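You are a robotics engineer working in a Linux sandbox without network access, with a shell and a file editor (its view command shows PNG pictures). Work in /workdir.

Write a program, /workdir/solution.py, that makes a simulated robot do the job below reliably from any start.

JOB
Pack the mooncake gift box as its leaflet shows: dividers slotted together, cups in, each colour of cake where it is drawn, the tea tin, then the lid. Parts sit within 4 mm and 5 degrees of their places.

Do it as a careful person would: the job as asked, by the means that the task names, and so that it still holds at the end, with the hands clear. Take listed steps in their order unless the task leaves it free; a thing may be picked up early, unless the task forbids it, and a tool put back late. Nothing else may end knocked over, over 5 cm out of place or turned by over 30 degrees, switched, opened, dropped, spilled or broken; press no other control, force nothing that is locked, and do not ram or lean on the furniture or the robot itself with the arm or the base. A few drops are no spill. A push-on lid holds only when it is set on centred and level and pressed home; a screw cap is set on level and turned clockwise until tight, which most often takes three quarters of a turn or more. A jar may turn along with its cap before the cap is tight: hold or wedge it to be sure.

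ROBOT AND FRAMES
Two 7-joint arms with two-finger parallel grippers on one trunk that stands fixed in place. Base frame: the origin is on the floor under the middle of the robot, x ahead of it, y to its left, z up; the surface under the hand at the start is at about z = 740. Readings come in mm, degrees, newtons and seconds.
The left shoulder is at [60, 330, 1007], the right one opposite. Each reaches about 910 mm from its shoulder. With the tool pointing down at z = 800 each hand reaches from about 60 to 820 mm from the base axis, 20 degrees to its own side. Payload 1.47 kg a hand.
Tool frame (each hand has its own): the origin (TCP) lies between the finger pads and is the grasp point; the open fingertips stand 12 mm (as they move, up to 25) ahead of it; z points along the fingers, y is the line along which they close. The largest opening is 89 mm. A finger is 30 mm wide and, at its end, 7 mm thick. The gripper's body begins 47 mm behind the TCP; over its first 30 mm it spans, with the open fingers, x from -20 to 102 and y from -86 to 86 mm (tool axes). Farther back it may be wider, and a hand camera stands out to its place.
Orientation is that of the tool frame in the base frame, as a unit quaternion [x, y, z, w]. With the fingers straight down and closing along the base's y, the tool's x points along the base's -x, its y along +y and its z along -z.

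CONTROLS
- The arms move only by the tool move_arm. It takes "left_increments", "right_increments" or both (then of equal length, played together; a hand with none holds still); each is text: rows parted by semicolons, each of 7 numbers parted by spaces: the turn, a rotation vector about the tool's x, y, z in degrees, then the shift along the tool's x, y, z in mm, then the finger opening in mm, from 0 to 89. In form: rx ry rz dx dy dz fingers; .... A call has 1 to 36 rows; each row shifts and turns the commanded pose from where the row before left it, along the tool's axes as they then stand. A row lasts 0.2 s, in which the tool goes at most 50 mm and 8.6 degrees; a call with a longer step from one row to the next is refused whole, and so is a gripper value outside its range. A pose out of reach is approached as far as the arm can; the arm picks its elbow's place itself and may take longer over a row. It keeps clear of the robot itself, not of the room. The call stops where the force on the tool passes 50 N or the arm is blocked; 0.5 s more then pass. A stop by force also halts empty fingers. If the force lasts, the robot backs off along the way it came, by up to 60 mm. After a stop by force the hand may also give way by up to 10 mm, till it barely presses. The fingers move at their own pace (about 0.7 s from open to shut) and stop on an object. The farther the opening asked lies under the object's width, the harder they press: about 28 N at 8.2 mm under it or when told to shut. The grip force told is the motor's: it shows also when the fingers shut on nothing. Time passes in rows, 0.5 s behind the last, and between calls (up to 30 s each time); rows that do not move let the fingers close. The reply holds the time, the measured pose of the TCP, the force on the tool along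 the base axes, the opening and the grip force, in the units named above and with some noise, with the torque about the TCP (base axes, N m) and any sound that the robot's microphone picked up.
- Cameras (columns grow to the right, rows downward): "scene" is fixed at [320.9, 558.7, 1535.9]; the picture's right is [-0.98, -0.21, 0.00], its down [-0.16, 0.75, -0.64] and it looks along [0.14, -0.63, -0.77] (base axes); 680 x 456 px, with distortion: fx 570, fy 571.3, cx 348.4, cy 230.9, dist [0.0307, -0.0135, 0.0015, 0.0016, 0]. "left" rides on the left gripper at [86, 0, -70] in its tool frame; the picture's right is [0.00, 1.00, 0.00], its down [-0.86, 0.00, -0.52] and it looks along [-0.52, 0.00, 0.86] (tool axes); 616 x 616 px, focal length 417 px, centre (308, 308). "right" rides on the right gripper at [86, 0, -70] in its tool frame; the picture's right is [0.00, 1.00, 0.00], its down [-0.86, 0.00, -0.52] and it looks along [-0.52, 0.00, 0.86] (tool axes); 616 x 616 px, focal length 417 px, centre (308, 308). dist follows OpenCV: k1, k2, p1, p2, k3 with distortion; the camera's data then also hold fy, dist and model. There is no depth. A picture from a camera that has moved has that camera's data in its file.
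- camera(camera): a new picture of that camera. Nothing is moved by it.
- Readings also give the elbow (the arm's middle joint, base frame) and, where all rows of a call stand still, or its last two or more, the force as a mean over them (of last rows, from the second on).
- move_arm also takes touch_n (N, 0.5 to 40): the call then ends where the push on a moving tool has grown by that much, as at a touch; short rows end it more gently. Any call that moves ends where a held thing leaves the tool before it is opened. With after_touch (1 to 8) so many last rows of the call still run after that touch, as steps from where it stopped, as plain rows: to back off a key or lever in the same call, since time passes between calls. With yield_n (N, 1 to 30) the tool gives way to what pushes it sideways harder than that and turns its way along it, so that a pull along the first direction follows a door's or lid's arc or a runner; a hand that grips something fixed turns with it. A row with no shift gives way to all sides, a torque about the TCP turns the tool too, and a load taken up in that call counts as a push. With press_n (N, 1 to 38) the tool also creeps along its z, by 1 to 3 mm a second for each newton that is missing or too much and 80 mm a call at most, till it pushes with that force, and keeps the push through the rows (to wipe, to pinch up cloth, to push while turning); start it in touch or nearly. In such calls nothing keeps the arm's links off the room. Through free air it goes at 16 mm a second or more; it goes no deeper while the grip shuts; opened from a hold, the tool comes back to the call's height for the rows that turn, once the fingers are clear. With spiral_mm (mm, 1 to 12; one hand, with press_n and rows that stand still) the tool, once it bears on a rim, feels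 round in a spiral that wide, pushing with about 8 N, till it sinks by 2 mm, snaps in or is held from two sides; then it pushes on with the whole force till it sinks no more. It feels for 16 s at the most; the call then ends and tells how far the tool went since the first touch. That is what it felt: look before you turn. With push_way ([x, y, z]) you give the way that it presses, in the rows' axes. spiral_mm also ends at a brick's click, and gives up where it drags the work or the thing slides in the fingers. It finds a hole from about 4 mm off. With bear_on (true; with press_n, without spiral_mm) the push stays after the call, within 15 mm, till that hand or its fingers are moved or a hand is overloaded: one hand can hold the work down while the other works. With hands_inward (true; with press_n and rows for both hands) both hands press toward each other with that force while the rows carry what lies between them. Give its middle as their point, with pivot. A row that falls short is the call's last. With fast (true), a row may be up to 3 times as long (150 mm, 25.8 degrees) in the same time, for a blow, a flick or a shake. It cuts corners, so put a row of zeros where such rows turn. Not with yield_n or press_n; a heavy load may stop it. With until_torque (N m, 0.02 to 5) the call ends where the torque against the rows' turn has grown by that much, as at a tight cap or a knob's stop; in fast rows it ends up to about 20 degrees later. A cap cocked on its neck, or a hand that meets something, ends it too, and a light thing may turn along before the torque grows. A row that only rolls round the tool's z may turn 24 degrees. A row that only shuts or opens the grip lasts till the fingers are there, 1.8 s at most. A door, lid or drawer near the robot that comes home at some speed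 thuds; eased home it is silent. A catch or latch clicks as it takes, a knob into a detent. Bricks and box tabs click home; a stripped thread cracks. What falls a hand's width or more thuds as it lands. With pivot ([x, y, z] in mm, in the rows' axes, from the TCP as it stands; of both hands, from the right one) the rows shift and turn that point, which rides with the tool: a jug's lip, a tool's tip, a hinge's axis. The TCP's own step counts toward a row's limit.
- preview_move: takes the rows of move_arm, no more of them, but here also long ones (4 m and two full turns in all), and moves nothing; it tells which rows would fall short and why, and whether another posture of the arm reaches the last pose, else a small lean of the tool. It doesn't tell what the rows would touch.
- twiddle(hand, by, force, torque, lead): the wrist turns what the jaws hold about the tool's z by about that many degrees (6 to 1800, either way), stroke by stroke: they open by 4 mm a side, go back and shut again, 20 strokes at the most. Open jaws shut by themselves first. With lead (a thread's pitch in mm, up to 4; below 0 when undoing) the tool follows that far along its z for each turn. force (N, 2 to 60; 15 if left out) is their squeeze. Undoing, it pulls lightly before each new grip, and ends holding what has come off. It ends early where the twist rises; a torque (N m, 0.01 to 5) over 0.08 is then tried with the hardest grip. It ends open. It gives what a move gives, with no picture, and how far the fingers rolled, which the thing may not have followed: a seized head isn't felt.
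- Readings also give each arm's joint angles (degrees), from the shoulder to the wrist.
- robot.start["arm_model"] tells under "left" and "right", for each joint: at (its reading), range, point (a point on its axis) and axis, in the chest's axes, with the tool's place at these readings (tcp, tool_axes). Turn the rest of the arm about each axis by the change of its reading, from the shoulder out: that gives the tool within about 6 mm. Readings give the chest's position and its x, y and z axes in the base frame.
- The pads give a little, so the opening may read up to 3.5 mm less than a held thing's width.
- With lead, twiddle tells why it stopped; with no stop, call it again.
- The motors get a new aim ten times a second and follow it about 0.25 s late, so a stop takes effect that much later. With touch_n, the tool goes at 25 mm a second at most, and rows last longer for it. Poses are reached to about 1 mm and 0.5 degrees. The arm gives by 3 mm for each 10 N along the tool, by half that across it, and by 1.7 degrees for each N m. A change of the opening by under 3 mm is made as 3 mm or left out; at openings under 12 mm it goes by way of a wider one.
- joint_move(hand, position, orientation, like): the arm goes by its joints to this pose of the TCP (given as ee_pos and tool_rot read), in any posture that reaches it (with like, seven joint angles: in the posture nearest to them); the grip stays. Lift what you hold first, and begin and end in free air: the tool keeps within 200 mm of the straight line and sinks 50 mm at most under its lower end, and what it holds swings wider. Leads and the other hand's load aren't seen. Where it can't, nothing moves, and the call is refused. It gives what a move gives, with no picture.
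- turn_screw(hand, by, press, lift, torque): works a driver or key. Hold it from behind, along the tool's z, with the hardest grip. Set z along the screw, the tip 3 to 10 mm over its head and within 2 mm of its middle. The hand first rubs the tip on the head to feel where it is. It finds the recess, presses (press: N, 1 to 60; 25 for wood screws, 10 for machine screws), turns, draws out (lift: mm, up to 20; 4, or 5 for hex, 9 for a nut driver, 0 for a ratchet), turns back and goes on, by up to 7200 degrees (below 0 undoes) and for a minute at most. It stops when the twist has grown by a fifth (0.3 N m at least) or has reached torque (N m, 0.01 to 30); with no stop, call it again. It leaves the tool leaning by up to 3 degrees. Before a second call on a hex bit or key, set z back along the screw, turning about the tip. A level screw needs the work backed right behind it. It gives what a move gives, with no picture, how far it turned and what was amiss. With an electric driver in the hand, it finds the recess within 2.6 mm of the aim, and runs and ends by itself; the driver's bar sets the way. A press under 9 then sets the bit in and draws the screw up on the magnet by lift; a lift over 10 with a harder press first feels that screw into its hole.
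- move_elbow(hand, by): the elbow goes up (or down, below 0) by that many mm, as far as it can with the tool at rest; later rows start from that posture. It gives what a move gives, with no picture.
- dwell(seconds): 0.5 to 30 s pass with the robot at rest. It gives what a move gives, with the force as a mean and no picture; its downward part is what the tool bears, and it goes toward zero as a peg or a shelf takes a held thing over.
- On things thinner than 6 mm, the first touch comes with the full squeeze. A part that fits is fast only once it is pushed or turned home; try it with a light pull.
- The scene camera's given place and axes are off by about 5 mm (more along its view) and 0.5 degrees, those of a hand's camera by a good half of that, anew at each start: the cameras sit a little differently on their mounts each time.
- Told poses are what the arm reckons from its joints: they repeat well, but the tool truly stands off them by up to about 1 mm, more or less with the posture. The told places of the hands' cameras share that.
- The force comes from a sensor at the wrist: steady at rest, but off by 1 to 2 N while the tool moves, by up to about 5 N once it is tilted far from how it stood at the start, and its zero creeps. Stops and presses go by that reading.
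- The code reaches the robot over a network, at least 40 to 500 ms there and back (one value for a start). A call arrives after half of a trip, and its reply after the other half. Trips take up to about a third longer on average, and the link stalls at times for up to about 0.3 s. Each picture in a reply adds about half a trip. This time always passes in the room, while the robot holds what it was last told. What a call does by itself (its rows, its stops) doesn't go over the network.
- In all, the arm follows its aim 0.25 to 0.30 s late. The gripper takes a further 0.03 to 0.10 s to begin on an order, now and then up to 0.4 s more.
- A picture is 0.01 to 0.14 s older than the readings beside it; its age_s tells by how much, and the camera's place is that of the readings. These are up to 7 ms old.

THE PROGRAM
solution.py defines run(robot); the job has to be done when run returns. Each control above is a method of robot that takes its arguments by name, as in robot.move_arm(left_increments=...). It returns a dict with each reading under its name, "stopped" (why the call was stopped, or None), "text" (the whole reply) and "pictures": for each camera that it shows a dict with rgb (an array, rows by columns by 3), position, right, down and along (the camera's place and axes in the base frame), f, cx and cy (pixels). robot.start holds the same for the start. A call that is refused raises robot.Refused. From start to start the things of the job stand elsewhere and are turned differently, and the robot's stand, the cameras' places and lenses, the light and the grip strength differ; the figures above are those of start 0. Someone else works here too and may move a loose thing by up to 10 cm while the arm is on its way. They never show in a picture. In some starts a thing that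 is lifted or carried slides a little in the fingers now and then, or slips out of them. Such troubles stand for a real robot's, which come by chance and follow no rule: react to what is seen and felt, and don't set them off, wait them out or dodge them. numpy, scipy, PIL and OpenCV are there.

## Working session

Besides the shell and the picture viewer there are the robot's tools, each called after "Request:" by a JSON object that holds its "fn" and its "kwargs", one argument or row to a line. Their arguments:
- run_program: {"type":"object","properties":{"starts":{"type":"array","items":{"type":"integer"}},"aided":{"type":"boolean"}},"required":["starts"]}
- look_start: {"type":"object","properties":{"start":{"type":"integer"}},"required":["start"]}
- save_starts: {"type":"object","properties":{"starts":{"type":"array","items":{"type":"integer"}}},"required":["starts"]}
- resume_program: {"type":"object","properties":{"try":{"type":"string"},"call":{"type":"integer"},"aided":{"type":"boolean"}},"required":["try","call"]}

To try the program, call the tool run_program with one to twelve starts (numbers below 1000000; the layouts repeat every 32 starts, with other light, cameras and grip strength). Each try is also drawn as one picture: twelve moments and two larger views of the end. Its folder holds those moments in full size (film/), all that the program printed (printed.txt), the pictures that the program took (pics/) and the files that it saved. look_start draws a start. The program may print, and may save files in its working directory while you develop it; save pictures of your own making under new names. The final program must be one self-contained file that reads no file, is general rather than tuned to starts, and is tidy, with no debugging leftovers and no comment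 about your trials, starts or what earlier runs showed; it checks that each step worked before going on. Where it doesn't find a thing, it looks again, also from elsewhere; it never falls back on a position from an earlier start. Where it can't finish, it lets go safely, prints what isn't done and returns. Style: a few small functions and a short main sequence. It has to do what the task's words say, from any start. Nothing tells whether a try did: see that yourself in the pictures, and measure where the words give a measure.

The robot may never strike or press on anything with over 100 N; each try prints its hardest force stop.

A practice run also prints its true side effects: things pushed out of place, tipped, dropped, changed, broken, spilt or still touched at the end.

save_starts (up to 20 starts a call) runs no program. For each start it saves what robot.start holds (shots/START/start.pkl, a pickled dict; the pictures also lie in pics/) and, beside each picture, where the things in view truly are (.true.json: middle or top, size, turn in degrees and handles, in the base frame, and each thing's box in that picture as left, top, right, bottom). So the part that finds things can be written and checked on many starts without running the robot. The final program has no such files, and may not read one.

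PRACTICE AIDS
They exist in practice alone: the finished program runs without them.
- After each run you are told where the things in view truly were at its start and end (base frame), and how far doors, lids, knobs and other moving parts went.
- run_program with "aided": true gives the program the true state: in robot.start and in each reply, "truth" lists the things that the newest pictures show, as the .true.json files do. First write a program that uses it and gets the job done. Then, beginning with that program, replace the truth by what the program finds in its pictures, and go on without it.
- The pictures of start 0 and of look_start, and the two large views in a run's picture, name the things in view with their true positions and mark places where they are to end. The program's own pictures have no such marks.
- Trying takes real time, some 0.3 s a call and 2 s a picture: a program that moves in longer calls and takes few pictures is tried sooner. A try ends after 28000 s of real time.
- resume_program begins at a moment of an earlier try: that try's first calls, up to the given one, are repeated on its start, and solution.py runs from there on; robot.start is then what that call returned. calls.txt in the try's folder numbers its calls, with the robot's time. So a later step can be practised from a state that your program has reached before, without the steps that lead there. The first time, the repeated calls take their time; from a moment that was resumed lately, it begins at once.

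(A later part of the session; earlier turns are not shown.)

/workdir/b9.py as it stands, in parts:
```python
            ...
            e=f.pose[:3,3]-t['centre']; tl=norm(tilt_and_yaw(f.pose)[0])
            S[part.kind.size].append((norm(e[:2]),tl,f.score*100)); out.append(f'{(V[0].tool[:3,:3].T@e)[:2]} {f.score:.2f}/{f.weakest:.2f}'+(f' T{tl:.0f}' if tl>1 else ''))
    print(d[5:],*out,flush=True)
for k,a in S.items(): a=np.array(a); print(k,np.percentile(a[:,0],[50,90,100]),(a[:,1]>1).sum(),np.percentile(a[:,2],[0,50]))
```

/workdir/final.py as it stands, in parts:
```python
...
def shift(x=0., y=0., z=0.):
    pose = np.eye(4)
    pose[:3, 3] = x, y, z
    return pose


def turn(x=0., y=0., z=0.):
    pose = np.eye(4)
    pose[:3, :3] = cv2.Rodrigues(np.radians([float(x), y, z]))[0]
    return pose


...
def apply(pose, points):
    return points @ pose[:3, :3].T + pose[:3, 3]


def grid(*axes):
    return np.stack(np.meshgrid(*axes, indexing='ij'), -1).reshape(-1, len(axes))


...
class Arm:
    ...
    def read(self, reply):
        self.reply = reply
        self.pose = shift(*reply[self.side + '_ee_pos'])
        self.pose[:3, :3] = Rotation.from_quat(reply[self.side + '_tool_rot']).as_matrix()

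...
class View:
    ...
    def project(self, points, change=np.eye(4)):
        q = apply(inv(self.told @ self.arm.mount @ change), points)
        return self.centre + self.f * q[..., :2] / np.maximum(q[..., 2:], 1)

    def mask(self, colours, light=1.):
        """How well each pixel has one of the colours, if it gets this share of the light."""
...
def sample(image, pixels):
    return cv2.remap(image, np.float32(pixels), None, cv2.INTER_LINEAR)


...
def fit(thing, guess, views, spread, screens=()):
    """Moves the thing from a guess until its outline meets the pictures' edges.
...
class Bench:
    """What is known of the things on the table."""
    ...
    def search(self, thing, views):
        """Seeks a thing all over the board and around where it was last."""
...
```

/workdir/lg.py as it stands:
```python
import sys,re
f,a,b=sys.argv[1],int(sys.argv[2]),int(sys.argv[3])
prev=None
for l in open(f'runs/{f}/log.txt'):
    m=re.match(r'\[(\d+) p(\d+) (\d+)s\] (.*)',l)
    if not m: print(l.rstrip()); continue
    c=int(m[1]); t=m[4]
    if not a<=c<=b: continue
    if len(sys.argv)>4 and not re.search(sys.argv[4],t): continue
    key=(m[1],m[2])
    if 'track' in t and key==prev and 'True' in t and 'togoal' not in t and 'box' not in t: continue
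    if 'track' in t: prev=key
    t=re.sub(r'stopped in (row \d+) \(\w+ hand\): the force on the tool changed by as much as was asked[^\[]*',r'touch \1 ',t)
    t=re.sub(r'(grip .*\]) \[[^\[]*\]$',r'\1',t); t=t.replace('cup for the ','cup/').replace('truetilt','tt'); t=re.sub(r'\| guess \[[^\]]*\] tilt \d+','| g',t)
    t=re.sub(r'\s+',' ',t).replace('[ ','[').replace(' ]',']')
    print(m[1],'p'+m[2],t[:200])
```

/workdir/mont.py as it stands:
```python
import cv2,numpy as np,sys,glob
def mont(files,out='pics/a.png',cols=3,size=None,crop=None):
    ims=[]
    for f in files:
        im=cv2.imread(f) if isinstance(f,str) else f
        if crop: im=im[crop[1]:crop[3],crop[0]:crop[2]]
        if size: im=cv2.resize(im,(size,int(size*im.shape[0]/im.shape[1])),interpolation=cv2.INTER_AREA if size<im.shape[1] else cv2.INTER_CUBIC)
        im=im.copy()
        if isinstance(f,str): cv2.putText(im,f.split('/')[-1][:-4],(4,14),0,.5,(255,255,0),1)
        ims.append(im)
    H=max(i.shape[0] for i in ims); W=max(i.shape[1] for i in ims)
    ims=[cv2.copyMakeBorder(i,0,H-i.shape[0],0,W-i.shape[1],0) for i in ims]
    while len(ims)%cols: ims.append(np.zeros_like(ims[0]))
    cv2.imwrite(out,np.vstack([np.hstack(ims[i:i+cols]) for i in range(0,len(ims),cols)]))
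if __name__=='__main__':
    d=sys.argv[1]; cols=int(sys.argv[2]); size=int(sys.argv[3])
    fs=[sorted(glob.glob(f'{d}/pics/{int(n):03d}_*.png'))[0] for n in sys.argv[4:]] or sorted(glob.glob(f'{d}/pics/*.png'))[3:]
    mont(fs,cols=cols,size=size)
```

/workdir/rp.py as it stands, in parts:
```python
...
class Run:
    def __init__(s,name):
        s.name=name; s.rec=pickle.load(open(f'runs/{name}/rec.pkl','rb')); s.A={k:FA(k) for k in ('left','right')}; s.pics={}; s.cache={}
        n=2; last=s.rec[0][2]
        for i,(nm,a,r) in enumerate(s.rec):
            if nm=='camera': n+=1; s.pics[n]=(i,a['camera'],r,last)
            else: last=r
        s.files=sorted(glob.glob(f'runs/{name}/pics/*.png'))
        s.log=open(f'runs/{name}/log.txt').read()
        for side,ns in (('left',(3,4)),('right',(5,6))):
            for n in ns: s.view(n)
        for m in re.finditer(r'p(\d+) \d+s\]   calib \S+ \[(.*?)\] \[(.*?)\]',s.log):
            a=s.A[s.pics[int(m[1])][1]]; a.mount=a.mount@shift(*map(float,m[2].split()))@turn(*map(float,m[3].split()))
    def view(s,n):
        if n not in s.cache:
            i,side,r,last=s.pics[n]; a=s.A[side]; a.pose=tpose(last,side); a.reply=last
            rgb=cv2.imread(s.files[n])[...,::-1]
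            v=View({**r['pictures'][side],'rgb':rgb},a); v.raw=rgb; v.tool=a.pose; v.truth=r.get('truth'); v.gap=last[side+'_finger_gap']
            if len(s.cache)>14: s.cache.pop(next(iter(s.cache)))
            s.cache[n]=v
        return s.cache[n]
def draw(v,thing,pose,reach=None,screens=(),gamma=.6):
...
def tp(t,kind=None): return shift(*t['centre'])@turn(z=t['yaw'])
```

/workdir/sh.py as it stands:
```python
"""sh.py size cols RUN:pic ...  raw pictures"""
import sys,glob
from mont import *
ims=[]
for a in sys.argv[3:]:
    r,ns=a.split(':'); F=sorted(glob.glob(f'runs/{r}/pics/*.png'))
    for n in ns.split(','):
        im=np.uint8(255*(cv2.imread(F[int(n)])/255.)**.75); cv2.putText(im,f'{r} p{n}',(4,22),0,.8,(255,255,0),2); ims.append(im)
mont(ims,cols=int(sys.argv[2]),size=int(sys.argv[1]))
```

Request:
{"fn": "run_program", "kwargs": {
  "starts": [73,74,77,87],
  "aided": true
}}

```text
start 73: the program ran to its end; ended at 1752 s after 819 calls; force stops 0; side effects: none; picture: runs/024_start73/film.png
truly, at the start (base frame, mm): long divider middle [470.0, 324.0, 770.0], turned -87.0 degrees; short divider middle [380.0, 319.0, 770.0], turned -87.0 degrees; short divider middle [425.0, 321.0, 770.0], turned -87.0 degrees; cake cup middle [626.0, 127.0, 761.0], turned -87.0 degrees; mooncake middle [520.0, -249.0, 767.0], turned -87.0 degrees; cake cup middle [630.0, 37.0, 761.0], turned -87.0 degrees; mooncake middle [427.0, -94.0, 767.0], turned -67.0 degrees; cake cup middle [673.0, -93.0, 761.0], turned -98.0 degrees; mooncake middle [584.0, -164.0, 767.0], turned 86.0 degrees; cake cup middle [724.0, -174.0, 759.0], turned 73.0 degrees; mooncake middle [435.0, -254.0, 767.0], turned -27.0 degrees; cake cup middle [596.0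, -274.0, 761.0], turned 75.0 degrees; mooncake middle [545.0, -97.0, 767.0], turned 9.0 degrees; tea tin middle [431.0, -174.0, 772.0], turned -87.0 degrees; mooncake box lid middle [596.0, 315.0, 774.0], turned -87.0 degrees; mooncake box middle [478.0, 74.0, 776.0], turned -87.0 degrees
truly, at the end (base frame, mm): mooncake box lid middle [480.0, 72.0, 806.0], turned -87.0 degrees
long divider: the box is not where it was
cup for the yellow cake: the cup for the yellow cake is not in the hand
cup for the pink cake: the cup for the pink cake is not in the hand
cup for the green cake: the hand met something on its way to the cup for the green cake
yellow cake: the hand met something on its way to the yellow cake
green cake: the fingers missed the green cake
white cake: the box is not where it was
purple cake: the hand met something on its way to the purple cake
tea tin: the fingers missed the tea tin

start 74: the program ran to its end; ended at 1911 s after 952 calls; force stops 0; side effects: none; picture: runs/024_start74/film.png
truly, at the start (base frame, mm): long divider middle [497.0, 311.0, 770.0], turned -87.0 degrees; short divider middle [407.0, 305.0, 770.0], turned -87.0 degrees; short divider middle [452.0, 308.0, 770.0], turned -87.0 degrees; cake cup middle [674.0, 119.0, 761.0], turned 22.0 degrees; mooncake middle [485.0, -291.0, 767.0], turned -9.0 degrees; cake cup middle [660.0, 25.0, 761.0], turned -87.0 degrees; mooncake middle [388.0, -73.0, 764.0], turned 168.0 degrees; cake cup middle [665.0, -65.0, 761.0], turned -87.0 degrees; mooncake middle [547.0, -182.0, 767.0], turned -47.0 degrees; cake cup middle [670.0, -154.0, 761.0], turned -87.0 degrees; mooncake middle [396.0, -268.0, 762.0], turned 144.0 degrees; cake cup middle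 [763.0, -296.0, 759.0], turned -173.0 degrees; mooncake middle [621.0, -254.0, 767.0], turned 121.0 degrees; tea tin middle [544.0, -101.0, 772.0], turned 30.0 degrees; mooncake box lid middle [623.0, 303.0, 774.0], turned -87.0 degrees; mooncake box middle [507.0, 61.0, 776.0], turned -87.0 degrees
truly, at the end (base frame, mm): mooncake box lid middle [507.0, 60.0, 806.0], turned -86.0 degrees
long divider: the box is not where it was
short divider: the hand met something on its way to the short divider
short divider: the fingers missed the short divider
cup for the green cake: the cup for the green cake is not in the hand
cup for the white cake: the cup for the white cake is not where it was thought to be
cup for the purple cake: the cup for the purple cake is not where it was thought to be
pink cake: the box is not where it was
green cake: the fingers missed the green cake
purple cake: the box is not where it was
tea tin: the hand met something on its way to the tea tin
lid: the lid is not where it was thought to be

start 77: the program ran to its end; ended at 2362 s after 997 calls; force stops 0; side effects: none; picture: runs/024_start77/film.png
truly, at the start (base frame, mm): long divider middle [536.0, 243.0, 770.0], turned -86.0 degrees; short divider middle [446.0, 237.0, 770.0], turned -86.0 degrees; short divider middle [491.0, 240.0, 770.0], turned -86.0 degrees; cake cup middle [670.0, 50.0, 761.0], turned 77.0 degrees; mooncake middle [627.0, -337.0, 767.0], turned 93.0 degrees; cake cup middle [731.0, -51.0, 761.0], turned 79.0 degrees; mooncake middle [498.0, -175.0, 767.0], turned -66.0 degrees; cake cup middle [706.0, -132.0, 761.0], turned -86.0 degrees; mooncake middle [637.0, -224.0, 767.0], turned -157.0 degrees; cake cup middle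 [712.0, -222.0, 761.0], turned -86.0 degrees; mooncake middle [551.0, -392.0, 763.0], turned 48.0 degrees; cake cup middle [776.0, -348.0, 761.0], turned 48.0 degrees; mooncake middle [611.0, -155.0, 767.0], turned 174.0 degrees; tea tin middle [503.0, -255.0, 772.0], turned -86.0 degrees; mooncake box lid middle [662.0, 236.0, 774.0], turned -86.0 degrees; mooncake box middle [547.0, -7.0, 776.0], turned -86.0 degrees
truly, at the end (base frame, mm): mooncake box lid middle [548.0, -8.0, 806.0], turned -86.0 degrees
long divider: the box is not where it was
short divider: the short divider is not where it was thought to be
short divider: the short divider does not go down
cup for the yellow cake: the cup for the yellow cake is not where it was thought to be
cup for the pink cake: the cup for the pink cake is not in the hand
cup for the green cake: the cup for the green cake is not in the hand
cup for the white cake: no hand can get at the cup for the white cake
cup for the purple cake: no hand can get at the cup for the purple cake
pink cake: the pink cake is not where it was thought to be
green cake: the green cake is not where it was thought to be
white cake: no hand can get at the white cake
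purple cake: the box is not where it was
lid: the hand met something on its way to the lid

start 87: the program ran to its end; ended at 1890 s after 972 calls; force stops 0; side effects: none; picture: runs/024_start87/film.png
truly, at the start (base frame, mm): long divider middle [590.0, 157.0, 770.0], turned -93.0 degrees; short divider middle [500.0, 162.0, 770.0], turned -93.0 degrees; short divider middle [545.0, 160.0, 770.0], turned -93.0 degrees; cake cup middle [730.0, -31.0, 761.0], turned 88.0 degrees; mooncake middle [619.0, -476.0, 764.0], turned -44.0 degrees; cake cup middle [728.0, -157.0, 761.0], turned -89.0 degrees; mooncake middle [441.0, -166.0, 764.0], turned 73.0 degrees; cake cup middle [713.0, -236.0, 761.0], turned -93.0 degrees; mooncake middle [550.0, -343.0, 767.0], turned -6.0 degrees; cake cup middle [711.0, -363.0, 761.0], turned 10.0 degrees; mooncake middle [484.0, -434.0, 767.0], turned 164.0 degrees; cake cup middle [737.0, -482.0, 759.0], turned 11.0 degrees; mooncake middle [434.0, -263.0, 764.0], turned 3.0 degrees; tea tin middle [477.0, -340.0, 772.0], turned -22.0 degrees; mooncake box lid middle [714.0, 135.0, 774.0], turned -93.0 degrees; mooncake box middle [570.0, -92.0, 776.0], turned -93.0 degrees
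truly, at the end (base frame, mm): mooncake box lid middle [569.0, -93.0, 806.0], turned -93.0 degrees
long divider: the hand met something on its way to the long divider
short divider: the hand met something on its way to the short divider
short divider: the short divider is not where it was thought to be
cup for the yellow cake: the hand met something on its way to the cup for the yellow cake
cup for the green cake: the hand met something on its way to the cup for the green cake
cup for the white cake: the cup for the white cake is not where it was thought to be
yellow cake: the box is not where it was
pink cake: the fingers missed the pink cake
green cake: the fingers missed the green cake
white cake: the box is not where it was
purple cake: the hand met something on its way to the purple cake
lid: the lid is not where it was thought to be
```

```bash
cd /workdir; python3 ev.py '024*'; grep -h -E "FAKE|TROUBLE" runs/024_start77/log.txt | cut -c1-130 | head -12; python3 lg.py 024_start77 150 290 'FAKE|TROUBLE|held|hover|stop|PLAN|PACKED|grip' | cut -c1-170
```

```text
runs/024_start73 15 worst ('cake cup', 3) 2.2 dz 0.0 tilt 0 yaw 1.0 all [2.2 2.  1.8 1.8 1.4 1.4]
runs/024_start74 15 worst ('lid', 0) 1.4 dz 0.0 tilt 0 yaw 1.0 all [1.4 1.3 0.9 0.8 0.7 0.7]
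runs/024_start77 15 worst ('mooncake', 2) 1.9 dz 0.0 tilt 0 yaw 1.0 all [1.9 1.8 1.4 1.4 0.8 0.8]
runs/024_start87 15 worst ('mooncake', 1) 1.5 dz 0.0 tilt 0 yaw 1.0 all [1.5 1.4 1.1 1.  1.  1. ]
[37 p18 90s] FAKE long divider box [  7.6 -63.1]
[48 p21 132s] TROUBLE the box is not where it was
[100 p39 261s] FAKE short divider before look [ 73.3 -57.5]
[104 p41 268s] TROUBLE the short divider is not where it was thought to be
[156 p59 391s] FAKE short divider after look [  4.9 -39.2]
[226 p62 504s] TROUBLE the short divider does not go down
[284 p80 644s] FAKE cup for the yellow cake before look [ 26.6 -86.4]
[295 p85 670s] TROUBLE the cup for the yellow cake is not where it was thought to be
[354 p106 805s] FAKE cup for the pink cake after look [-19.5 -25.7]
[367 p109 834s] TROUBLE the cup for the pink cake is not in the hand
[433 p130 998s] FAKE cup for the green cake after look [-0.2 77.1]
[446 p133 1026s] TROUBLE the cup for the green cake is not in the hand
156 p59 PACKED short divider
156 p59 FAKE short divider after look [4.9 -39.2]
160 p61 PLAN short divider left lean 0 [-14.8 108.7 373.] [-33.3 37.5 475.7] to [544.5 30. 774.]
165 p61  grip 0 (1.8s): 2.8 24.8 [496.6 176.7 796.3] [-2.2, -0.7, 0.1]
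168 p62  held short divider 0.04 moved [0.1 0. 0.] [-0. 0. -0.] [544.3 29.9 851.5] tilt 0 ERR [-38.7 -2.1 -0.5] tt 0 dyaw 0.0 | g ERR [-38.8 -2.2 -0.5] tt 0 dyaw 0.0
168 p62  hoverbox 0.75/0.64 [548. -6.2 776.] tilt 0 ERR [1. 0.8 0.] tt 0 dyaw 0.3
173 p62  stop: touch row 9 [519.3, 28.7, 842.8] [0.4, -0.2, 0.4]
178 p62  stop: touch row 8 [521.1, 27.2, 842.7] [0.2, -0.3, 0.3]
184 p62  stop: touch row 8 [518.0, 27.7, 842.2] [-0.1, -0.2, 1.2]
190 p62  stop: touch row 8 [518.6, 30.2, 841.9] [0.6, -0.1, 0.2]
196 p62  stop: touch row 8 [518.8, 26.3, 841.5] [-0.1, -0.2, 0.8]
199 p62  stop: touch row 8 [522.6, 28.5, 841.1] [0.1, 0.0, 0.4]
205 p62  stop: touch row 8 [516.3, 28.4, 841.6] [-0.1, -0.1, 1.4]
209 p62  stop: touch row 8 [521.1, 31.3, 841.3] [0.1, -0.4, 0.3]
215 p62  stop: touch row 9 [517.4, 25.9, 840.2] [0.2, 0.0, 0.5]
219 p62  stop: touch row 9 [521.6, 25.8, 839.8] [0.2, 0.1, 1.1]
225 p62  stop: touch row 10 [517.9, 29.0, 840.0] [0.5, -0.2, 1.0]
226 p62 TROUBLE the short divider does not go down
228 p62  stop: touch row 29 [497.3, 177.1, 806.2] [0.3, -0.2, 0.3]
229 p62  grip 15 (1.8s): 14.8 0.1 [497.3 177.1 806.2] [0.4, -0.2, 0.3]
258 p74 PLAN short divider left lean 0 [-17.7 111.6 317.1] [-33.3 37.4 475.8] to [544.7 30.1 774.]
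263 p74  grip 0 (2.0s): 3.2 24.9 [484.8 217. 795.3] [2.8, 0.2, 0.9]
266 p75  held short divider 0.93 moved [-0.9 0.1 -0.] [0. 0. -0.1] [544. 30.4 850.8] tilt 0 ERR [1. 0.4 -1.2] tt 1 dyaw -0.6 | g ERR [1.9 0.3 -1.2] tt 1 dyaw -0.5
266 p75  hoverbox 0.70/0.58 [547.8 -6.1 776.] tilt 0 ERR [0.8 0.9 0.] tt 0 dyaw 0.3
272 p75  grip 15 (1.8s): 14.8 0.1 [520.6 28.2 802.] [0.4, 0.0, 0.6]
284 p80 PACKED short divider
284 p80 FAKE cup/yellow cake before look [26.6 -86.4]
```

```bash
cd /workdir && grep -h -B1 "TROUBLE the box is not" runs/024*/log.txt | grep hoverbox | cut -c1-130; echo; grep -H hoverbox runs/02[1234]*/log.txt | awk '{split($5,a,"/"); if (a[2]<0.33||a[1]<0.52) print}' | grep -v 024_ | cut -c6-140; echo; grep -h "  held " runs/02[134]*/log.txt runs/022_start5[1-8]/log.txt | python3 -c "
import sys,re,collections,numpy as np
S=collections.defaultdict(list)
for m in re.finditer(r'held (\w+)[a-z ]* ([\d.]+) moved',sys.stdin.read()): S[m[1]].append(float(m[2]))
for k,v in S.items(): print(k,len(v),sorted(v)[:8])"
```

```text
[47 p21 123s]   hoverbox 0.02/0.05 [424.6  46.2 776. ] tilt 0 ERR [-53.4 -27.8   0. ] truetilt 0 dyaw 0.2
[611 p196 1325s]   hoverbox 0.02/0.06 [451.1  38.5 776. ] tilt 0 ERR [-27.9 -34.5   0. ] truetilt 0 dyaw 0.5
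[47 p21 116s]   hoverbox 0.04/0.06 [456.1  -5.3 776. ] tilt 0 ERR [-50.9 -66.3   0. ] truetilt 0 dyaw 0.7
[595 p193 1204s]   hoverbox 0.04/0.07 [520.5  37.  776. ] tilt 0 ERR [ 14.5 -24.    0. ] truetilt 0 dyaw -0.2
[782 p251 1575s]   hoverbox 0.04/0.10 [468.6 106.9 776. ] tilt 0 ERR [-37.4  45.9   0. ] truetilt 0 dyaw 0.0
[48 p21 132s]   hoverbox 0.40/0.05 [551.2 -70.1 776. ] tilt 0 ERR [  4.2 -63.1   0. ] truetilt 0 dyaw -0.1
[842 p271 1996s]   hoverbox 0.04/0.08 [521.5  14.1 776. ] tilt 0 ERR [-25.5  21.1   0. ] truetilt 0 dyaw 0.3
[513 p171 998s]   hoverbox 0.42/0.10 [570.2 -65.4 776. ] tilt 0 ERR [ 1.2 27.6  0. ] truetilt 0 dyaw -0.2
[746 p244 1453s]   hoverbox 0.09/0.07 [601.2 -13.  776. ] tilt 0 ERR [32.2 80.   0. ] truetilt 0 dyaw -0.0

021_start46/log.txt:[383 p112 803s]   hoverbox 0.59/0.32 [536.    1.1 776. ] tilt 0 ERR [-1.   0.1  0. ] truetilt 0 dyaw -0.2
021_start47/log.txt:[360 p110 654s]   hoverbox 0.56/0.29 [470.8  15.3 776. ] tilt 0 ERR [-0.2  0.3  0. ] truetilt 0 dyaw 0.2
021_start48/log.txt:[77 p29 160s]   hoverbox 0.69/0.21 [471.5  18.7 776. ] tilt 0 ERR [ 0.5 -0.3  0. ] truetilt 0 dyaw 0.7
021_start48/log.txt:[342 p104 645s]   hoverbox 0.47/0.35 [469.8  18.3 776. ] tilt 0 ERR [-0.2  0.3  0. ] truetilt 0 dyaw -0.1
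021_start48/log.txt:[372 p112 697s]   hoverbox 0.60/0.32 [470.3  17.7 776. ] tilt 0 ERR [ 0.3 -0.3  0. ] truetilt 0 dyaw -0.1
021_start49/log.txt:[293 p88 535s]   hoverbox 0.57/0.31 [490.5  17.6 776. ] tilt 0 ERR [-0.5 -0.4  0. ] truetilt 0 dyaw 0.1
021_start50/log.txt:[286 p88 514s]   hoverbox 0.58/0.31 [455.2 -51.  776. ] tilt 0 ERR [-0.8 -1.   0. ] truetilt 0 dyaw 0.0
022_start54/log.txt:[556 p161 1166s]   hoverbox 0.60/0.31 [453.2  62.4 776. ] tilt 0 ERR [0.2 0.4 0. ] truetilt 0 dyaw 0.3
022_start56/log.txt:[427 p127 763s]   hoverbox 0.58/0.30 [583.4 -37.8 776. ] tilt 0 ERR [0.4 0.2 0. ] truetilt 0 dyaw 0.4
022_start58/log.txt:[216 p56 420s]   hoverbox 0.48/0.47 [489.4 -98.4 776. ] tilt 0 ERR [ 0.4 -0.4  0. ] truetilt 0 dyaw 0.4
023_start59/log.txt:[405 p120 806s]   hoverbox 0.63/0.32 [571.  -12.8 776. ] tilt 0 ERR [0.  0.2 0. ] truetilt 0 dyaw 0.5
023_start60/log.txt:[119 p37 235s]   hoverbox 0.42/0.28 [575.3 -89.8 776. ] tilt 0 ERR [-1.7  0.2  0. ] truetilt 0 dyaw 0.2
023_start61/log.txt:[406 p118 927s]   hoverbox 0.59/0.32 [501.9  62.5 776. ] tilt 0 ERR [-0.1 -0.5  0. ] truetilt 0 dyaw -0.3
023_start62/log.txt:[371 p112 701s]   hoverbox 0.56/0.31 [565.7 -98.4 776. ] tilt 0 ERR [-0.3  0.6  0. ] truetilt 0 dyaw -0.3
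023_start66/log.txt:[334 p100 640s]   hoverbox 0.56/0.30 [ 536.5 -101.2  776. ] tilt 0 ERR [-2.5 -1.2  0. ] truetilt 0 dyaw 0.1
023_start67/log.txt:[420 p126 828s]   hoverbox 0.59/0.29 [ 501.3 -116.8  776. ] tilt 0 ERR [0.3 0.2 0. ] truetilt 0 dyaw -0.1
023_start71/log.txt:[141 p41 268s]   hoverbox 0.69/0.21 [520.4   4.6 776. ] tilt 0 ERR [0.4 0.6 0. ] truetilt 0 dyaw -0.3
023_start71/log.txt:[470 p138 866s]   hoverbox 0.51/0.23 [520.5   4.1 776. ] tilt 0 ERR [0.5 0.1 0. ] truetilt 0 dyaw -0.0
023_start72/log.txt:[200 p67 425s]   hoverbox 0.55/0.30 [553.9 -29.  776. ] tilt 0 ERR [-1.1 -0.   0. ] truetilt 0 dyaw 0.3
023_start75/log.txt:[402 p124 746s]   hoverbox 0.55/0.29 [ 588.5 -159.3  776. ] tilt 0 ERR [-0.5 -0.3  0. ] truetilt 0 dyaw -0.3

long 35 [0.53, 0.54, 0.56, 0.67, 0.68, 0.82, 0.85, 0.85]
short 64 [0.04, 0.12, 0.74, 0.79, 0.8, 0.83, 0.83, 0.84]
cup 166 [0.13, 0.14, 0.15, 0.19, 0.21, 0.26, 0.37, 0.38]
yellow 33 [0.1, 0.64, 0.68, 0.71, 0.74, 0.76, 0.76, 0.77]
pink 33 [0.48, 0.6, 0.66, 0.66, 0.68, 0.68, 0.71, 0.71]
green 35 [0.63, 0.69, 0.69, 0.69, 0.72, 0.73, 0.73, 0.73]
white 34 [0.53, 0.53, 0.53, 0.55, 0.55, 0.59, 0.59, 0.64]
purple 34 [0.69, 0.79, 0.8, 0.8, 0.81, 0.81, 0.82, 0.82]
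tea 30 [0.76, 0.77, 0.77, 0.77, 0.77, 0.78, 0.78, 0.78]
lid 30 [0.83, 0.93, 0.96, 0.98, 0.98, 0.98, 0.98, 0.98]
```

```bash
cd /workdir && grep -H -E "  held [a-z ]* 0\.([0-3]|4[0-5])" runs/02[134]*/log.txt runs/022_start5[1-8]/log.txt | sed -E 's/moved.*\| guess//; s/ +/ /g' | cut -c6-170
```

```text
021_start51/log.txt:[526 p160 940s] held yellow cake 0.10 [577.3 49.2 852.1] tilt 0 ERR [-92.7 50.2 85.1] truetilt 0
024_start73/log.txt:[178 p58 402s] held cup for the yellow cake 0.26 [520. 2.3 841.7] tilt 0 ERR [-110. -34.7 80.7] truetilt 0 dyaw 0.4
024_start73/log.txt:[247 p79 555s] held cup for the pink cake 0.21 [516. 75.1 841.5] tilt 0 ERR [-4. 72.1 76.5] truetilt 0 dyaw -0.6
024_start74/log.txt:[307 p101 636s] held cup for the green cake 0.14 [539.8 137.5 843.1] tilt 0 ERR [-4.2 74.5 78.1] truetilt 0 dyaw -0.2
024_start74/log.txt:[449 p148 925s] held cup for the purple cake 0.37 [465.6 132. 843.1] tilt 0 ERR [-73.4 -4. 78.1] truetilt 0 dyaw 0.7
024_start77/log.txt:[168 p62 416s] held short divider 0.04 [544.2 29.8 851.5] tilt 0 ERR [-38.8 -2.2 -0.5] truetilt 0 dyaw 0.0
024_start77/log.txt:[367 p109 834s] held cup for the pink cake 0.15 [583.2 -3.1 840.7] tilt 0 ERR [-4.8 72.9 75.7] truetilt 0 dyaw 1.4
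024_start77/log.txt:[446 p133 1026s] held cup for the green cake 0.19 [577.6 69. 841.9] tilt 0 ERR [-6.4 73. 76.9] truetilt 0 dyaw 0.4
024_start87/log.txt:[211 p73 427s] held short divider 0.12 [569.7 -56.5 850.8] tilt 0 ERR [-0.3 -0.5 -0.2] truetilt 0 dyaw -0.1
022_start51/log.txt:[325 p85 603s] held cup for the white cake 0.43 [500. 40.5 840.9] tilt 0 ERR [-0. 0.5 -2.1] truetilt 0 dyaw -0.2
022_start54/log.txt:[269 p88 584s] held cup for the purple cake 0.38 [417.2 136.1 843.3] tilt 0 ERR [0.2 8.1 0.3] truetilt 7 dyaw -0.8
022_start54/log.txt:[393 p113 829s] held cup for the purple cake 0.13 [418.4 135.2 842.3] tilt 0 ERR [ 3.4 4.2 77.3] truetilt 0 dyaw -1.1
```

```bash
cd /workdir && python3 sh.py 400 3 024_start87:73 024_start74:148 022_start51:85 024_start73:58 023_start71:41 023_start60:37; grep -h "held cup" runs/023*/log.txt | awk '{print $10}' | sort | head -8 | tr '\n' ' '; python3 lg.py 024_start74 445 500 'held|stop|grip|TROUBLE|track cup|search' | cut -c1-150
```

```text
0.50 0.51 0.54 0.54 0.55 0.55 0.55 0.56 446 p147  grip 41 (1.5s): 40.5 0.1 [755.2 -243.6 791.8] [-0.7, 0.4, -0.8]
449 p148  held cup/purple cake 0.37 moved [2.9 0. -0.] [-0. 0. -0.] [465.9 129.1 843.1] tilt 0 ERR [-73.1 -6.9 78.1] tt 0 dyaw 0.7 | g ERR [-73.4 -4. 
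451 p148  stop: touch row 23 [467.3, 117.6, 792.7] [0.7, 0.1, 1.7]
455 p148  grip 22 (1.5s): 21.8 0.0 [466.5 117.7 793.2] [0.4, 0.3, 1.2]
466 p153  track cup/purple cake False 0.16/0.15/0.17 [465.3 128.1 765.] tilt 0 ERR [-72.7 -7.9 0.] tt 0 dyaw 0.8 togoal [1.3 -0.2 3.]
466 p153 TROUBLE the cup/purple cake is not where it was thought to be
489 p163  track cup/purple cake False 0.17/0.10/0.19 [465.2 131.8 765.] tilt 0 ERR [-72.8 -4.2 0.] tt 0 dyaw 1.5 togoal [1.6 0.2 3.]
489 p163  search cup/purple cake [767. -299.8 755.1] 19
500 p168  track cup/purple cake True 0.63/0.59/0.61 [766.5 -299.1 761.2] tilt 14 ERR [0.5 1.9 3.2] tt 17 dyaw -0.4
```

View /workdir/pics/a.png

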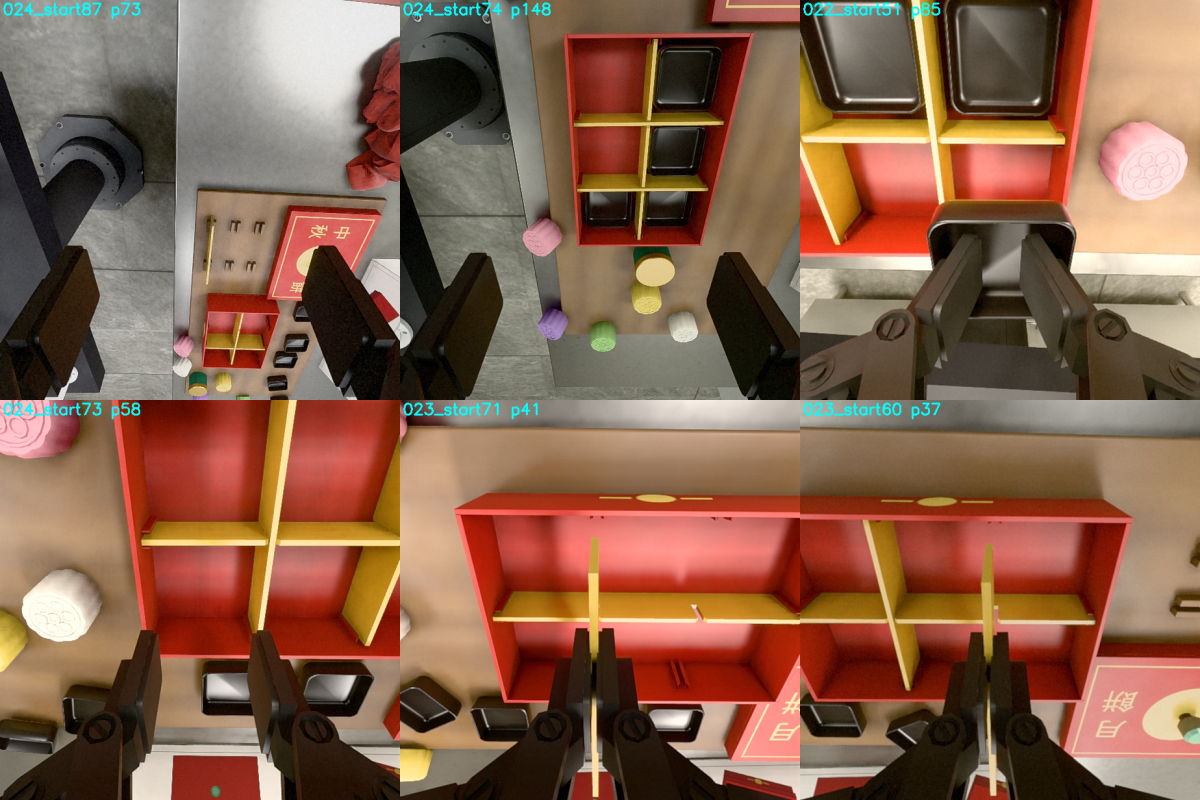

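```bash
cd /workdir && ls runs/024_start87/pics/*.png | wc -l; ls runs/024_start87/pics/*.png | sed -n '66,78p' | xargs -n1 basename | tr '\n' ' '; ls runs/024_start87/pics/*.png | tail -2;  python3 lg.py 024_start87 195 235 | cut -c1-170; python3 sh.py 300 4 024_start87:69,70,71,72,74,75,76,77
```

```text
317
194_left.png 196_left.png 200_left.png 202_left.png 204_left.png 206_left.png 208_left.png 213_left.png 215_left.png 218_right.png 220_right.png 222_right.png 225_right.png runs/024_start87/pics/997_right.png
runs/024_start87/pics/999_right.png
199 p70  rebox 0.95/0.91 [-0.5 0.5] [568.7 -92.5 776.] tilt 0 ERR [-0.3 0.5 0.] tt 0 dyaw -0.1
199 p70  track short divider False 0.09/0.10/0.10 [551.8 163.6 770.] tilt 0 ERR [51.8 1.6 0.] tt 0 dyaw -0.7
199 p70  search short divider [499.7 161.5 770.] 0
203 p72  track short divider True 0.98/0.98/0.91 [499.4 162.7 770.] tilt 0 ERR [-0.6 0.7 0.] tt 0 dyaw -0.1
203 p72 PLAN short divider left lean 0 [-23.7 110.5 404.1] [-38.4 35.3 545.1] to [570.6 -56. 774.]
208 p72  grip 0 (1.5s): 2.8 24.6 [498.2 137. 796.8] [0.3, -0.4, 0.9]
211 p73  held short divider 0.12 moved [0.7 0. 0.] [0. 0. -0.] [570.3 -56.5 850.8] tilt 0 ERR [0.3 -0.5 -0.2] tt 0 dyaw -0.1 | g ERR [-0.3 -0.5 -0.2] tt 0 dyaw -0.1
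211 p73  hoverbox 0.66/0.50 [568.7 -91.9 776.] tilt 0 ERR [-0.3 1.1 0.] tt 0 dyaw -0.2
214 p73  grip 15 (1.5s): 14.8 0.1 [545.8 -54.5 801.6] [0.0, 0.1, 0.5]
226 p78  rebox 0.94/0.89 [-0.2 0.1] [568.5 -92.4 776.] tilt 0 ERR [-0.5 0.6 0.] tt 0 dyaw -0.1
226 p78  track short divider True 0.79/0.61/0.64 [571.2 -55.9 774.] tilt 0 ERR [0.2 0.1 0.] tt 0 dyaw -0.0 togoal [0.8 0. 0.]
226 p78 PACKED short divider
226 p78 FAKE cup/yellow cake after look [42.6 11.8]
233 p81  rebox 0.93/0.90 [0.8 -0.7] [569.3 -93.1 776.] tilt 0 ERR [0.3 -0.1 0.] tt 0 dyaw -0.2
```

View /workdir/pics/a.png

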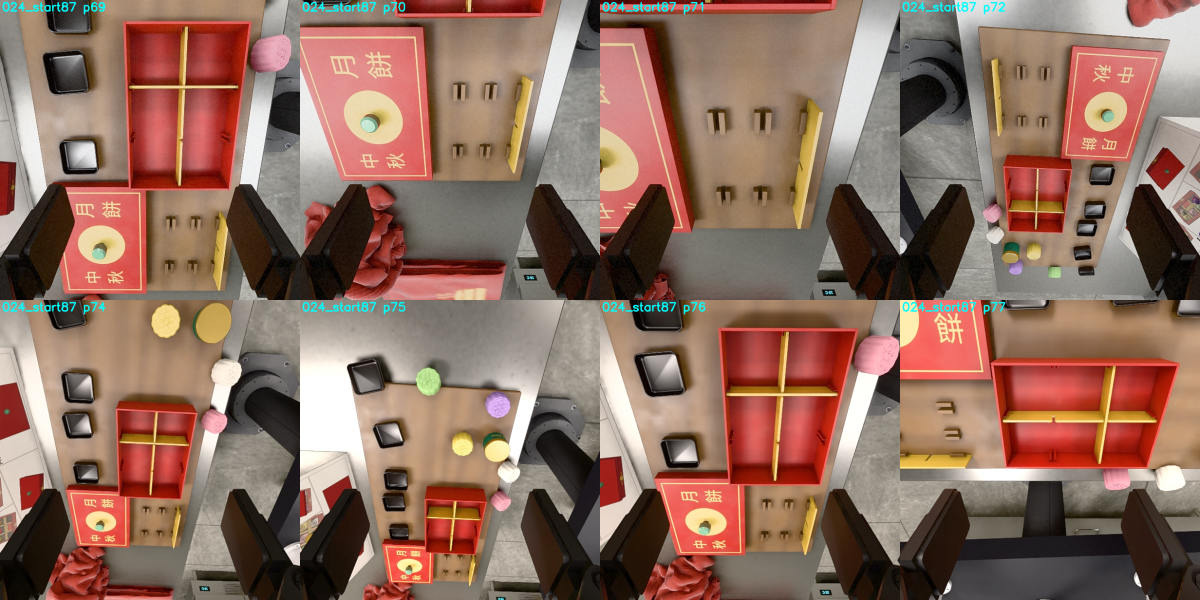

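```bash
cd /workdir && sed -i "s|F=sorted(glob.glob(f'runs/{r}/pics/\*.png'))|F=sorted(glob.glob(f'runs/{r}/pics/*.png'),key=lambda f:int(f.split('/')[-1].split('_')[0]))|" sh.py && sed -i "s|s.files=sorted(glob.glob(f'runs/{name}/pics/\*.png'))|s.files=sorted(glob.glob(f'runs/{name}/pics/*.png'),key=lambda f:int(f.split('/')[-1].split('_')[0]))|" rp.py && python3 - <<'E'
from rp import *
ims=[]
for r,n,i,pose in (('024_start87',73,1,shift(569.7,-56.5,850.8)@turn(z=-3.1)),('024_start74',148,7,shift(465.9,129.1,843.1)@turn(z=3.7))):
    R=Run(r); v=R.view(n); b=Bench(); f=fit(b.parts[i],pose,[v],b.parts[i].kind.play); print(f[:3])
    ims+=[draw(v,b.parts[i],f.pose,5,gamma=1),cv2.cvtColor(np.uint8(255*v.mask(b.parts[i].colours)),cv2.COLOR_GRAY2BGR)]
    print(v.hsv[220:340:20,300]*[1,100,1])
mont(ims,cols=2,size=450)
E
```

```text
(np.float64(0.1251974553650638), np.float64(0.1251974553650638), np.float64(0.16309327590265804))
[[  0.3  57.5 184.5]
 [  4.   61.2 175.4]
 [  7.1  69.2 149.1]
 [ 14.1  93.5 117. ]
 [ 37.2  94.9 106.9]
 [ 35.3  90.9 125.7]]
(np.float64(0.36311179190086723), np.float64(0.36311179190086723), np.float64(0.19322603814542819))
[[ 28.4  45.  102.8]
 [ 29.7  46.   95.1]
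 [ 28.2  42.1  95.4]
 [ 26.7  39.6  86.7]
 [  1.6  70.5 166.2]
 [  3.6  96.1  55.9]]
```

View /workdir/pics/a.png

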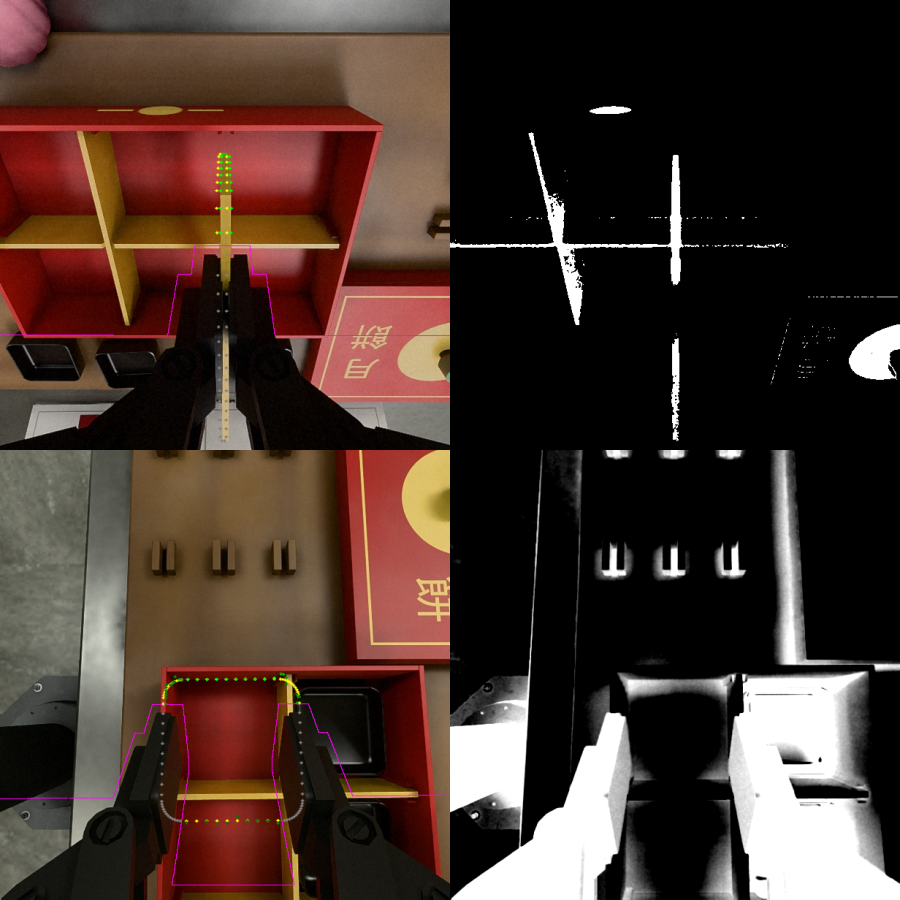

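```bash
cd /workdir && cat > c2.py <<'E'
"""Hues after balance: wood, dividers, moon."""
from rp import *
for d in sorted(sum((glob.glob('runs/'+p) for p in sys.argv[1:]),[])):
    R=Run(d[5:]); out=[]
    n=int(re.search(r'p(\d+) \d+s\] PLAN cup for the yellow',R.log)[1])
    n0=int(re.findall(r'p(\d+) \d+s\] PACKED short',R.log)[-1])
    def col(ns,f):
        a=[]
        for k in ns:
            v=R.view(k)
            for P in f(v):
                px=v.project(P)[None]; a.append(sample(v.hsv,px)[0][sample(v.free,px)[0]>.99])
        return np.vstack(a)
    tops=lambda v:[apply(tp(t),grid(np.linspace(-60,60,14),[0],[18])) for t in v.truth if 'divider' in t['name']]
    faces=lambda v:[apply(tp(t),grid(np.linspace(-60,60,14),[0],[5])) for t in v.truth if 'divider' in t['name']]
    wood=lambda v:[apply(tp(t),grid(np.linspace(-100,100,14),[-100,100,110],[-24])) for t in v.truth if t['name']=='mooncake box']
    moon=lambda v:[apply(tp(t),grid([-25,25],[-25,25],[-3])) for t in v.truth if t['name']=='mooncake box lid']
    for ns in ((3,4,13,14,15,17),(5,6,7,8,9,11)):
        w=np.median(col(ns,wood),0); out.append('wood %d/%d top %d face %d moon %d |'%(w[0],100*w[1],*[np.median(col(ns,f)[:,0]) for f in (tops,faces,moon)]))
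    print(d[5:],*out,'inbox top %d face %d'%tuple(np.median(col(range(n0-4,n0+1),f)[:,0]) for f in (tops,faces)),[len(g)//100 for a in R.A.values() for g in a.greys],flush=True)
E
(python3 c2.py '021_start4*' '022_start5[1-8]' > o1.txt 2>&1 &) ; python3 c2.py '023*' '024*'; sleep 2; cat o1.txt
```

```text
023_start59 wood 24/36 top 49 face 43 moon 60 | wood 25/37 top 43 face 43 moon 45 | inbox top 44 face 38 [37, 73, 30, 71]
023_start60 wood 25/39 top 41 face 42 moon 41 | wood 26/39 top 43 face 43 moon 43 | inbox top 38 face 36 [56, 83, 33, 74]
023_start61 wood 25/40 top 51 face 43 moon 60 | wood 24/43 top 43 face 43 moon 43 | inbox top 54 face 38 [32, 62, 60, 102]
023_start62 wood 23/37 top 42 face 42 moon 45 | wood 24/34 top 42 face 42 moon 42 | inbox top 40 face 37 [55, 81, 42, 81]
023_start63 wood 24/37 top 41 face 43 moon 42 | wood 24/37 top 42 face 42 moon 44 | inbox top 38 face 37 [29, 63, 59, 98]
023_start66 wood 25/40 top 42 face 43 moon 43 | wood 25/40 top 43 face 43 moon 43 | inbox top 41 face 37 [54, 78, 40, 76]
023_start67 wood 26/53 top 42 face 43 moon 44 | wood 27/42 top 43 face 44 moon 44 | inbox top 41 face 38 [63, 80, 45, 82]
023_start69 wood 23/35 top 42 face 42 moon 48 | wood 23/31 top 42 face 42 moon 44 | inbox top 40 face 36 [41, 68, 86, 86]
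023_start70 wood 24/38 top 41 face 42 moon 41 | wood 24/41 top 42 face 43 moon 43 | inbox top 40 face 37 [40, 77, 38, 88]
023_start71 wood 23/38 top 42 face 42 moon 42 | wood 23/34 top 46 face 43 moon 60 | inbox top 40 face 36 [36, 68, 37, 83]
023_start72 wood 25/40 top 41 face 43 moon 42 | wood 25/38 top 42 face 42 moon 42 | inbox top 40 face 37 [41, 76, 42, 90]
023_start75 wood 23/41 top 47 face 42 moon 59 | wood 22/33 top 42 face 42 moon 46 | inbox top 39 face 37 [59, 80, 54, 73]
024_start73 wood 25/42 top 43 face 43 moon 45 | wood 24/41 top 42 face 43 moon 43 | inbox top 44 face 38 [31, 60, 68, 94]
024_start74 wood 25/46 top 42 face 43 moon 43 | wood 24/43 top 42 face 43 moon 43 | inbox top 41 face 37 [45, 66, 69, 85]
024_start77 wood 24/40 top 42 face 42 moon 42 | wood 24/38 top 42 face 42 moon 42 | inbox top 40 face 37 [41, 77, 48, 95]
024_start87 wood 23/38 top 41 face 42 moon 41 | wood 23/34 top 43 face 42 moon 46 | inbox top 40 face 36 [52, 91, 41, 76]
021_start4 wood 27/46 top 44 face 44 moon 52 | wood 26/41 top 42 face 43 moon 41 | inbox top 42 face 38 [32, 60, 50, 101]
021_start44 wood 25/40 top 42 face 43 moon 43 | wood 25/39 top 42 face 42 moon 43 | inbox top 40 face 37 [53, 68, 49, 96]
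021_start46 wood 23/39 top 41 face 41 moon 42 | wood 23/40 top 42 face 42 moon 43 | inbox top 40 face 37 [42, 80, 43, 90]
021_start47 wood 26/42 top 42 face 43 moon 43 | wood 26/42 top 42 face 43 moon 43 | inbox top 40 face 37 [35, 66, 40, 87]
021_start48 wood 25/42 top 44 face 43 moon 53 | wood 25/43 top 42 face 43 moon 43 | inbox top 44 face 38 [26, 66, 53, 108]
021_start49 wood 27/45 top 44 face 44 moon 45 | wood 25/46 top 43 face 43 moon 44 | inbox top 43 face 38 [39, 59, 44, 86]
022_start51 wood 26/36 top 40 face 42 moon 40 | wood 26/39 top 45 face 42 moon 52 | inbox top 37 face 37 [47, 66, 76, 92]
022_start52 wood 25/42 top 43 face 43 moon 44 | wood 24/41 top 43 face 43 moon 45 | inbox top 44 face 38 [41, 63, 48, 95]
022_start53 wood 26/45 top 42 face 43 moon 42 | wood 23/39 top 43 face 43 moon 45 | inbox top 40 face 37 [65, 77, 37, 77]
022_start54 wood 25/47 top 44 face 43 moon 45 | wood 23/41 top 44 face 43 moon 49 | inbox top 42 face 37 [39, 59, 54, 66]
022_start56 wood 25/43 top 42 face 42 moon 42 | wood 25/44 top 43 face 43 moon 43 | inbox top 40 face 37 [37, 78, 38, 76]
022_start57 wood 28/52 top 43 face 44 moon 45 | wood 27/44 top 44 face 44 moon 43 | inbox top 40 face 38 [41, 57, 43, 87]
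022_start58 wood 24/44 top 41 face 42 moon 50 | wood 24/41 top 42 face 43 moon 43 | inbox top 46 face 37 [59, 70, 51, 73]
```

```bash
cd /workdir && cat >> rp.py <<'E'
import os
exec(os.environ.get('PATCH',''))
E
sed -i 's/S\[part.kind.size\].append((norm(e\[:2\]),tl,f.score\*100))/S[part.kind.size].append((norm(e[:2]),tl,f.score*100,f.weakest*100))/; s/np.percentile(a\[:,2\],\[0,50\]))/np.percentile(a[:,2],[0,50]),a[:,3].min())/' b9.py
(python3 b9.py divider '023*' '024*' '022_start5[1-8]' 2>&1 | tail -2 > o1.txt &) ; PATCH="COLOURS['yellow']=(33,)+COLOURS['yellow'][1:]" python3 b9.py divider '023*' '024*' '022_start5[1-8]' | tail -2; sleep 3; cat o1.txt
(python3 b10.py 023_start59 023_start61 023_start67 023_start75 022_start57 021_start49 > o1.txt &) ; PATCH="COLOURS['yellow']=(33,)+COLOURS['yellow'][1:]" python3 b10.py 023_start59 023_start61 023_start67 023_start75 022_start57 021_start49; sleep 3; cat o1.txt
```

```text
(214, 3, 36) [0.6 1.  1.4] 0 [90.1 95.5] 78.22713753335513
(144, 3, 36) [0.9 1.4 1.9] 0 [78.8 87.3] 66.63626181065952
(214, 3, 36) [0.6 1.1 1.4] 0 [77.2 81. ] 67.25777832793779
(144, 3, 36) [0.8 1.5 2.3] 0 [67. 78.] 61.44418735955822
021_start49 55/46(e5) 41/8 42/8 | 56/48(e5) 55/46(e5) || 86/82(e0) 44/14 50/10 | 70/66(e1) 73/69(e0) ||
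022_start57 73/61(e1) 49/9 57/10 | 69/66(e1) 75/72(e2) || 94/85(e1) 41/6 56/10 | 72/31(e0) 76/49(e1) ||
023_start59 70/66(e1) 51/9 51/11 | 71/66(e1) 73/66(e1) || 93/88(e1) 48/10 53/9 | 70/61(e1) 71/57(e1) ||
023_start61 83/66(e0) 61/8 61/9 | 85/78(e0) 86/79(e1) || 96/92(e0) 48/9 66/10 | 69/63(e1) 88/84(e1) ||
023_start67 76/62(e0) 50/7 53/5 | 71/61(e0) 76/63(e0) || 97/92(e0) 58/11 66/11 | 81/73(e0) 89/81(e0) ||
023_start75 82/65(e4) 62/6 62/9 | 91/85(e2) 91/86(e2) || 94/87(e1) 45/10 64/8 | 79/68(e1) 88/84(e0) ||
021_start49 61/48(e5) 50/8 49/9 | 64/54(e5) 65/51(e6) || 87/82(e0) 50/14 56/10 | 77/66(e1) 81/75(e0) ||
022_start57 78/65(e1) 52/9 59/10 | 73/68(e1) 79/76(e2) || 97/92(e1) 56/10 65/10 | 81/72(e0) 88/78(e0) ||
023_start59 78/68(e1) 66/9 60/11 | 85/78(e1) 83/75(e1) || 97/92(e1) 59/10 67/9 | 83/69(e1) 92/86(e1) ||
023_start61 83/64(e0) 61/8 62/8 | 87/79(e0) 88/79(e1) || 97/92(e0) 55/10 68/10 | 81/68(e1) 90/85(e1) ||
023_start67 76/64(e0) 51/7 54/6 | 78/76(e1) 78/70(e1) || 98/92(e0) 59/11 67/11 | 82/74(e0) 90/83(e0) ||
023_start75 81/61(e3) 62/6 61/9 | 91/81(e1) 90/84(e2) || 94/87(e1) 46/10 63/9 | 80/67(e1) 88/84(e0) ||
```

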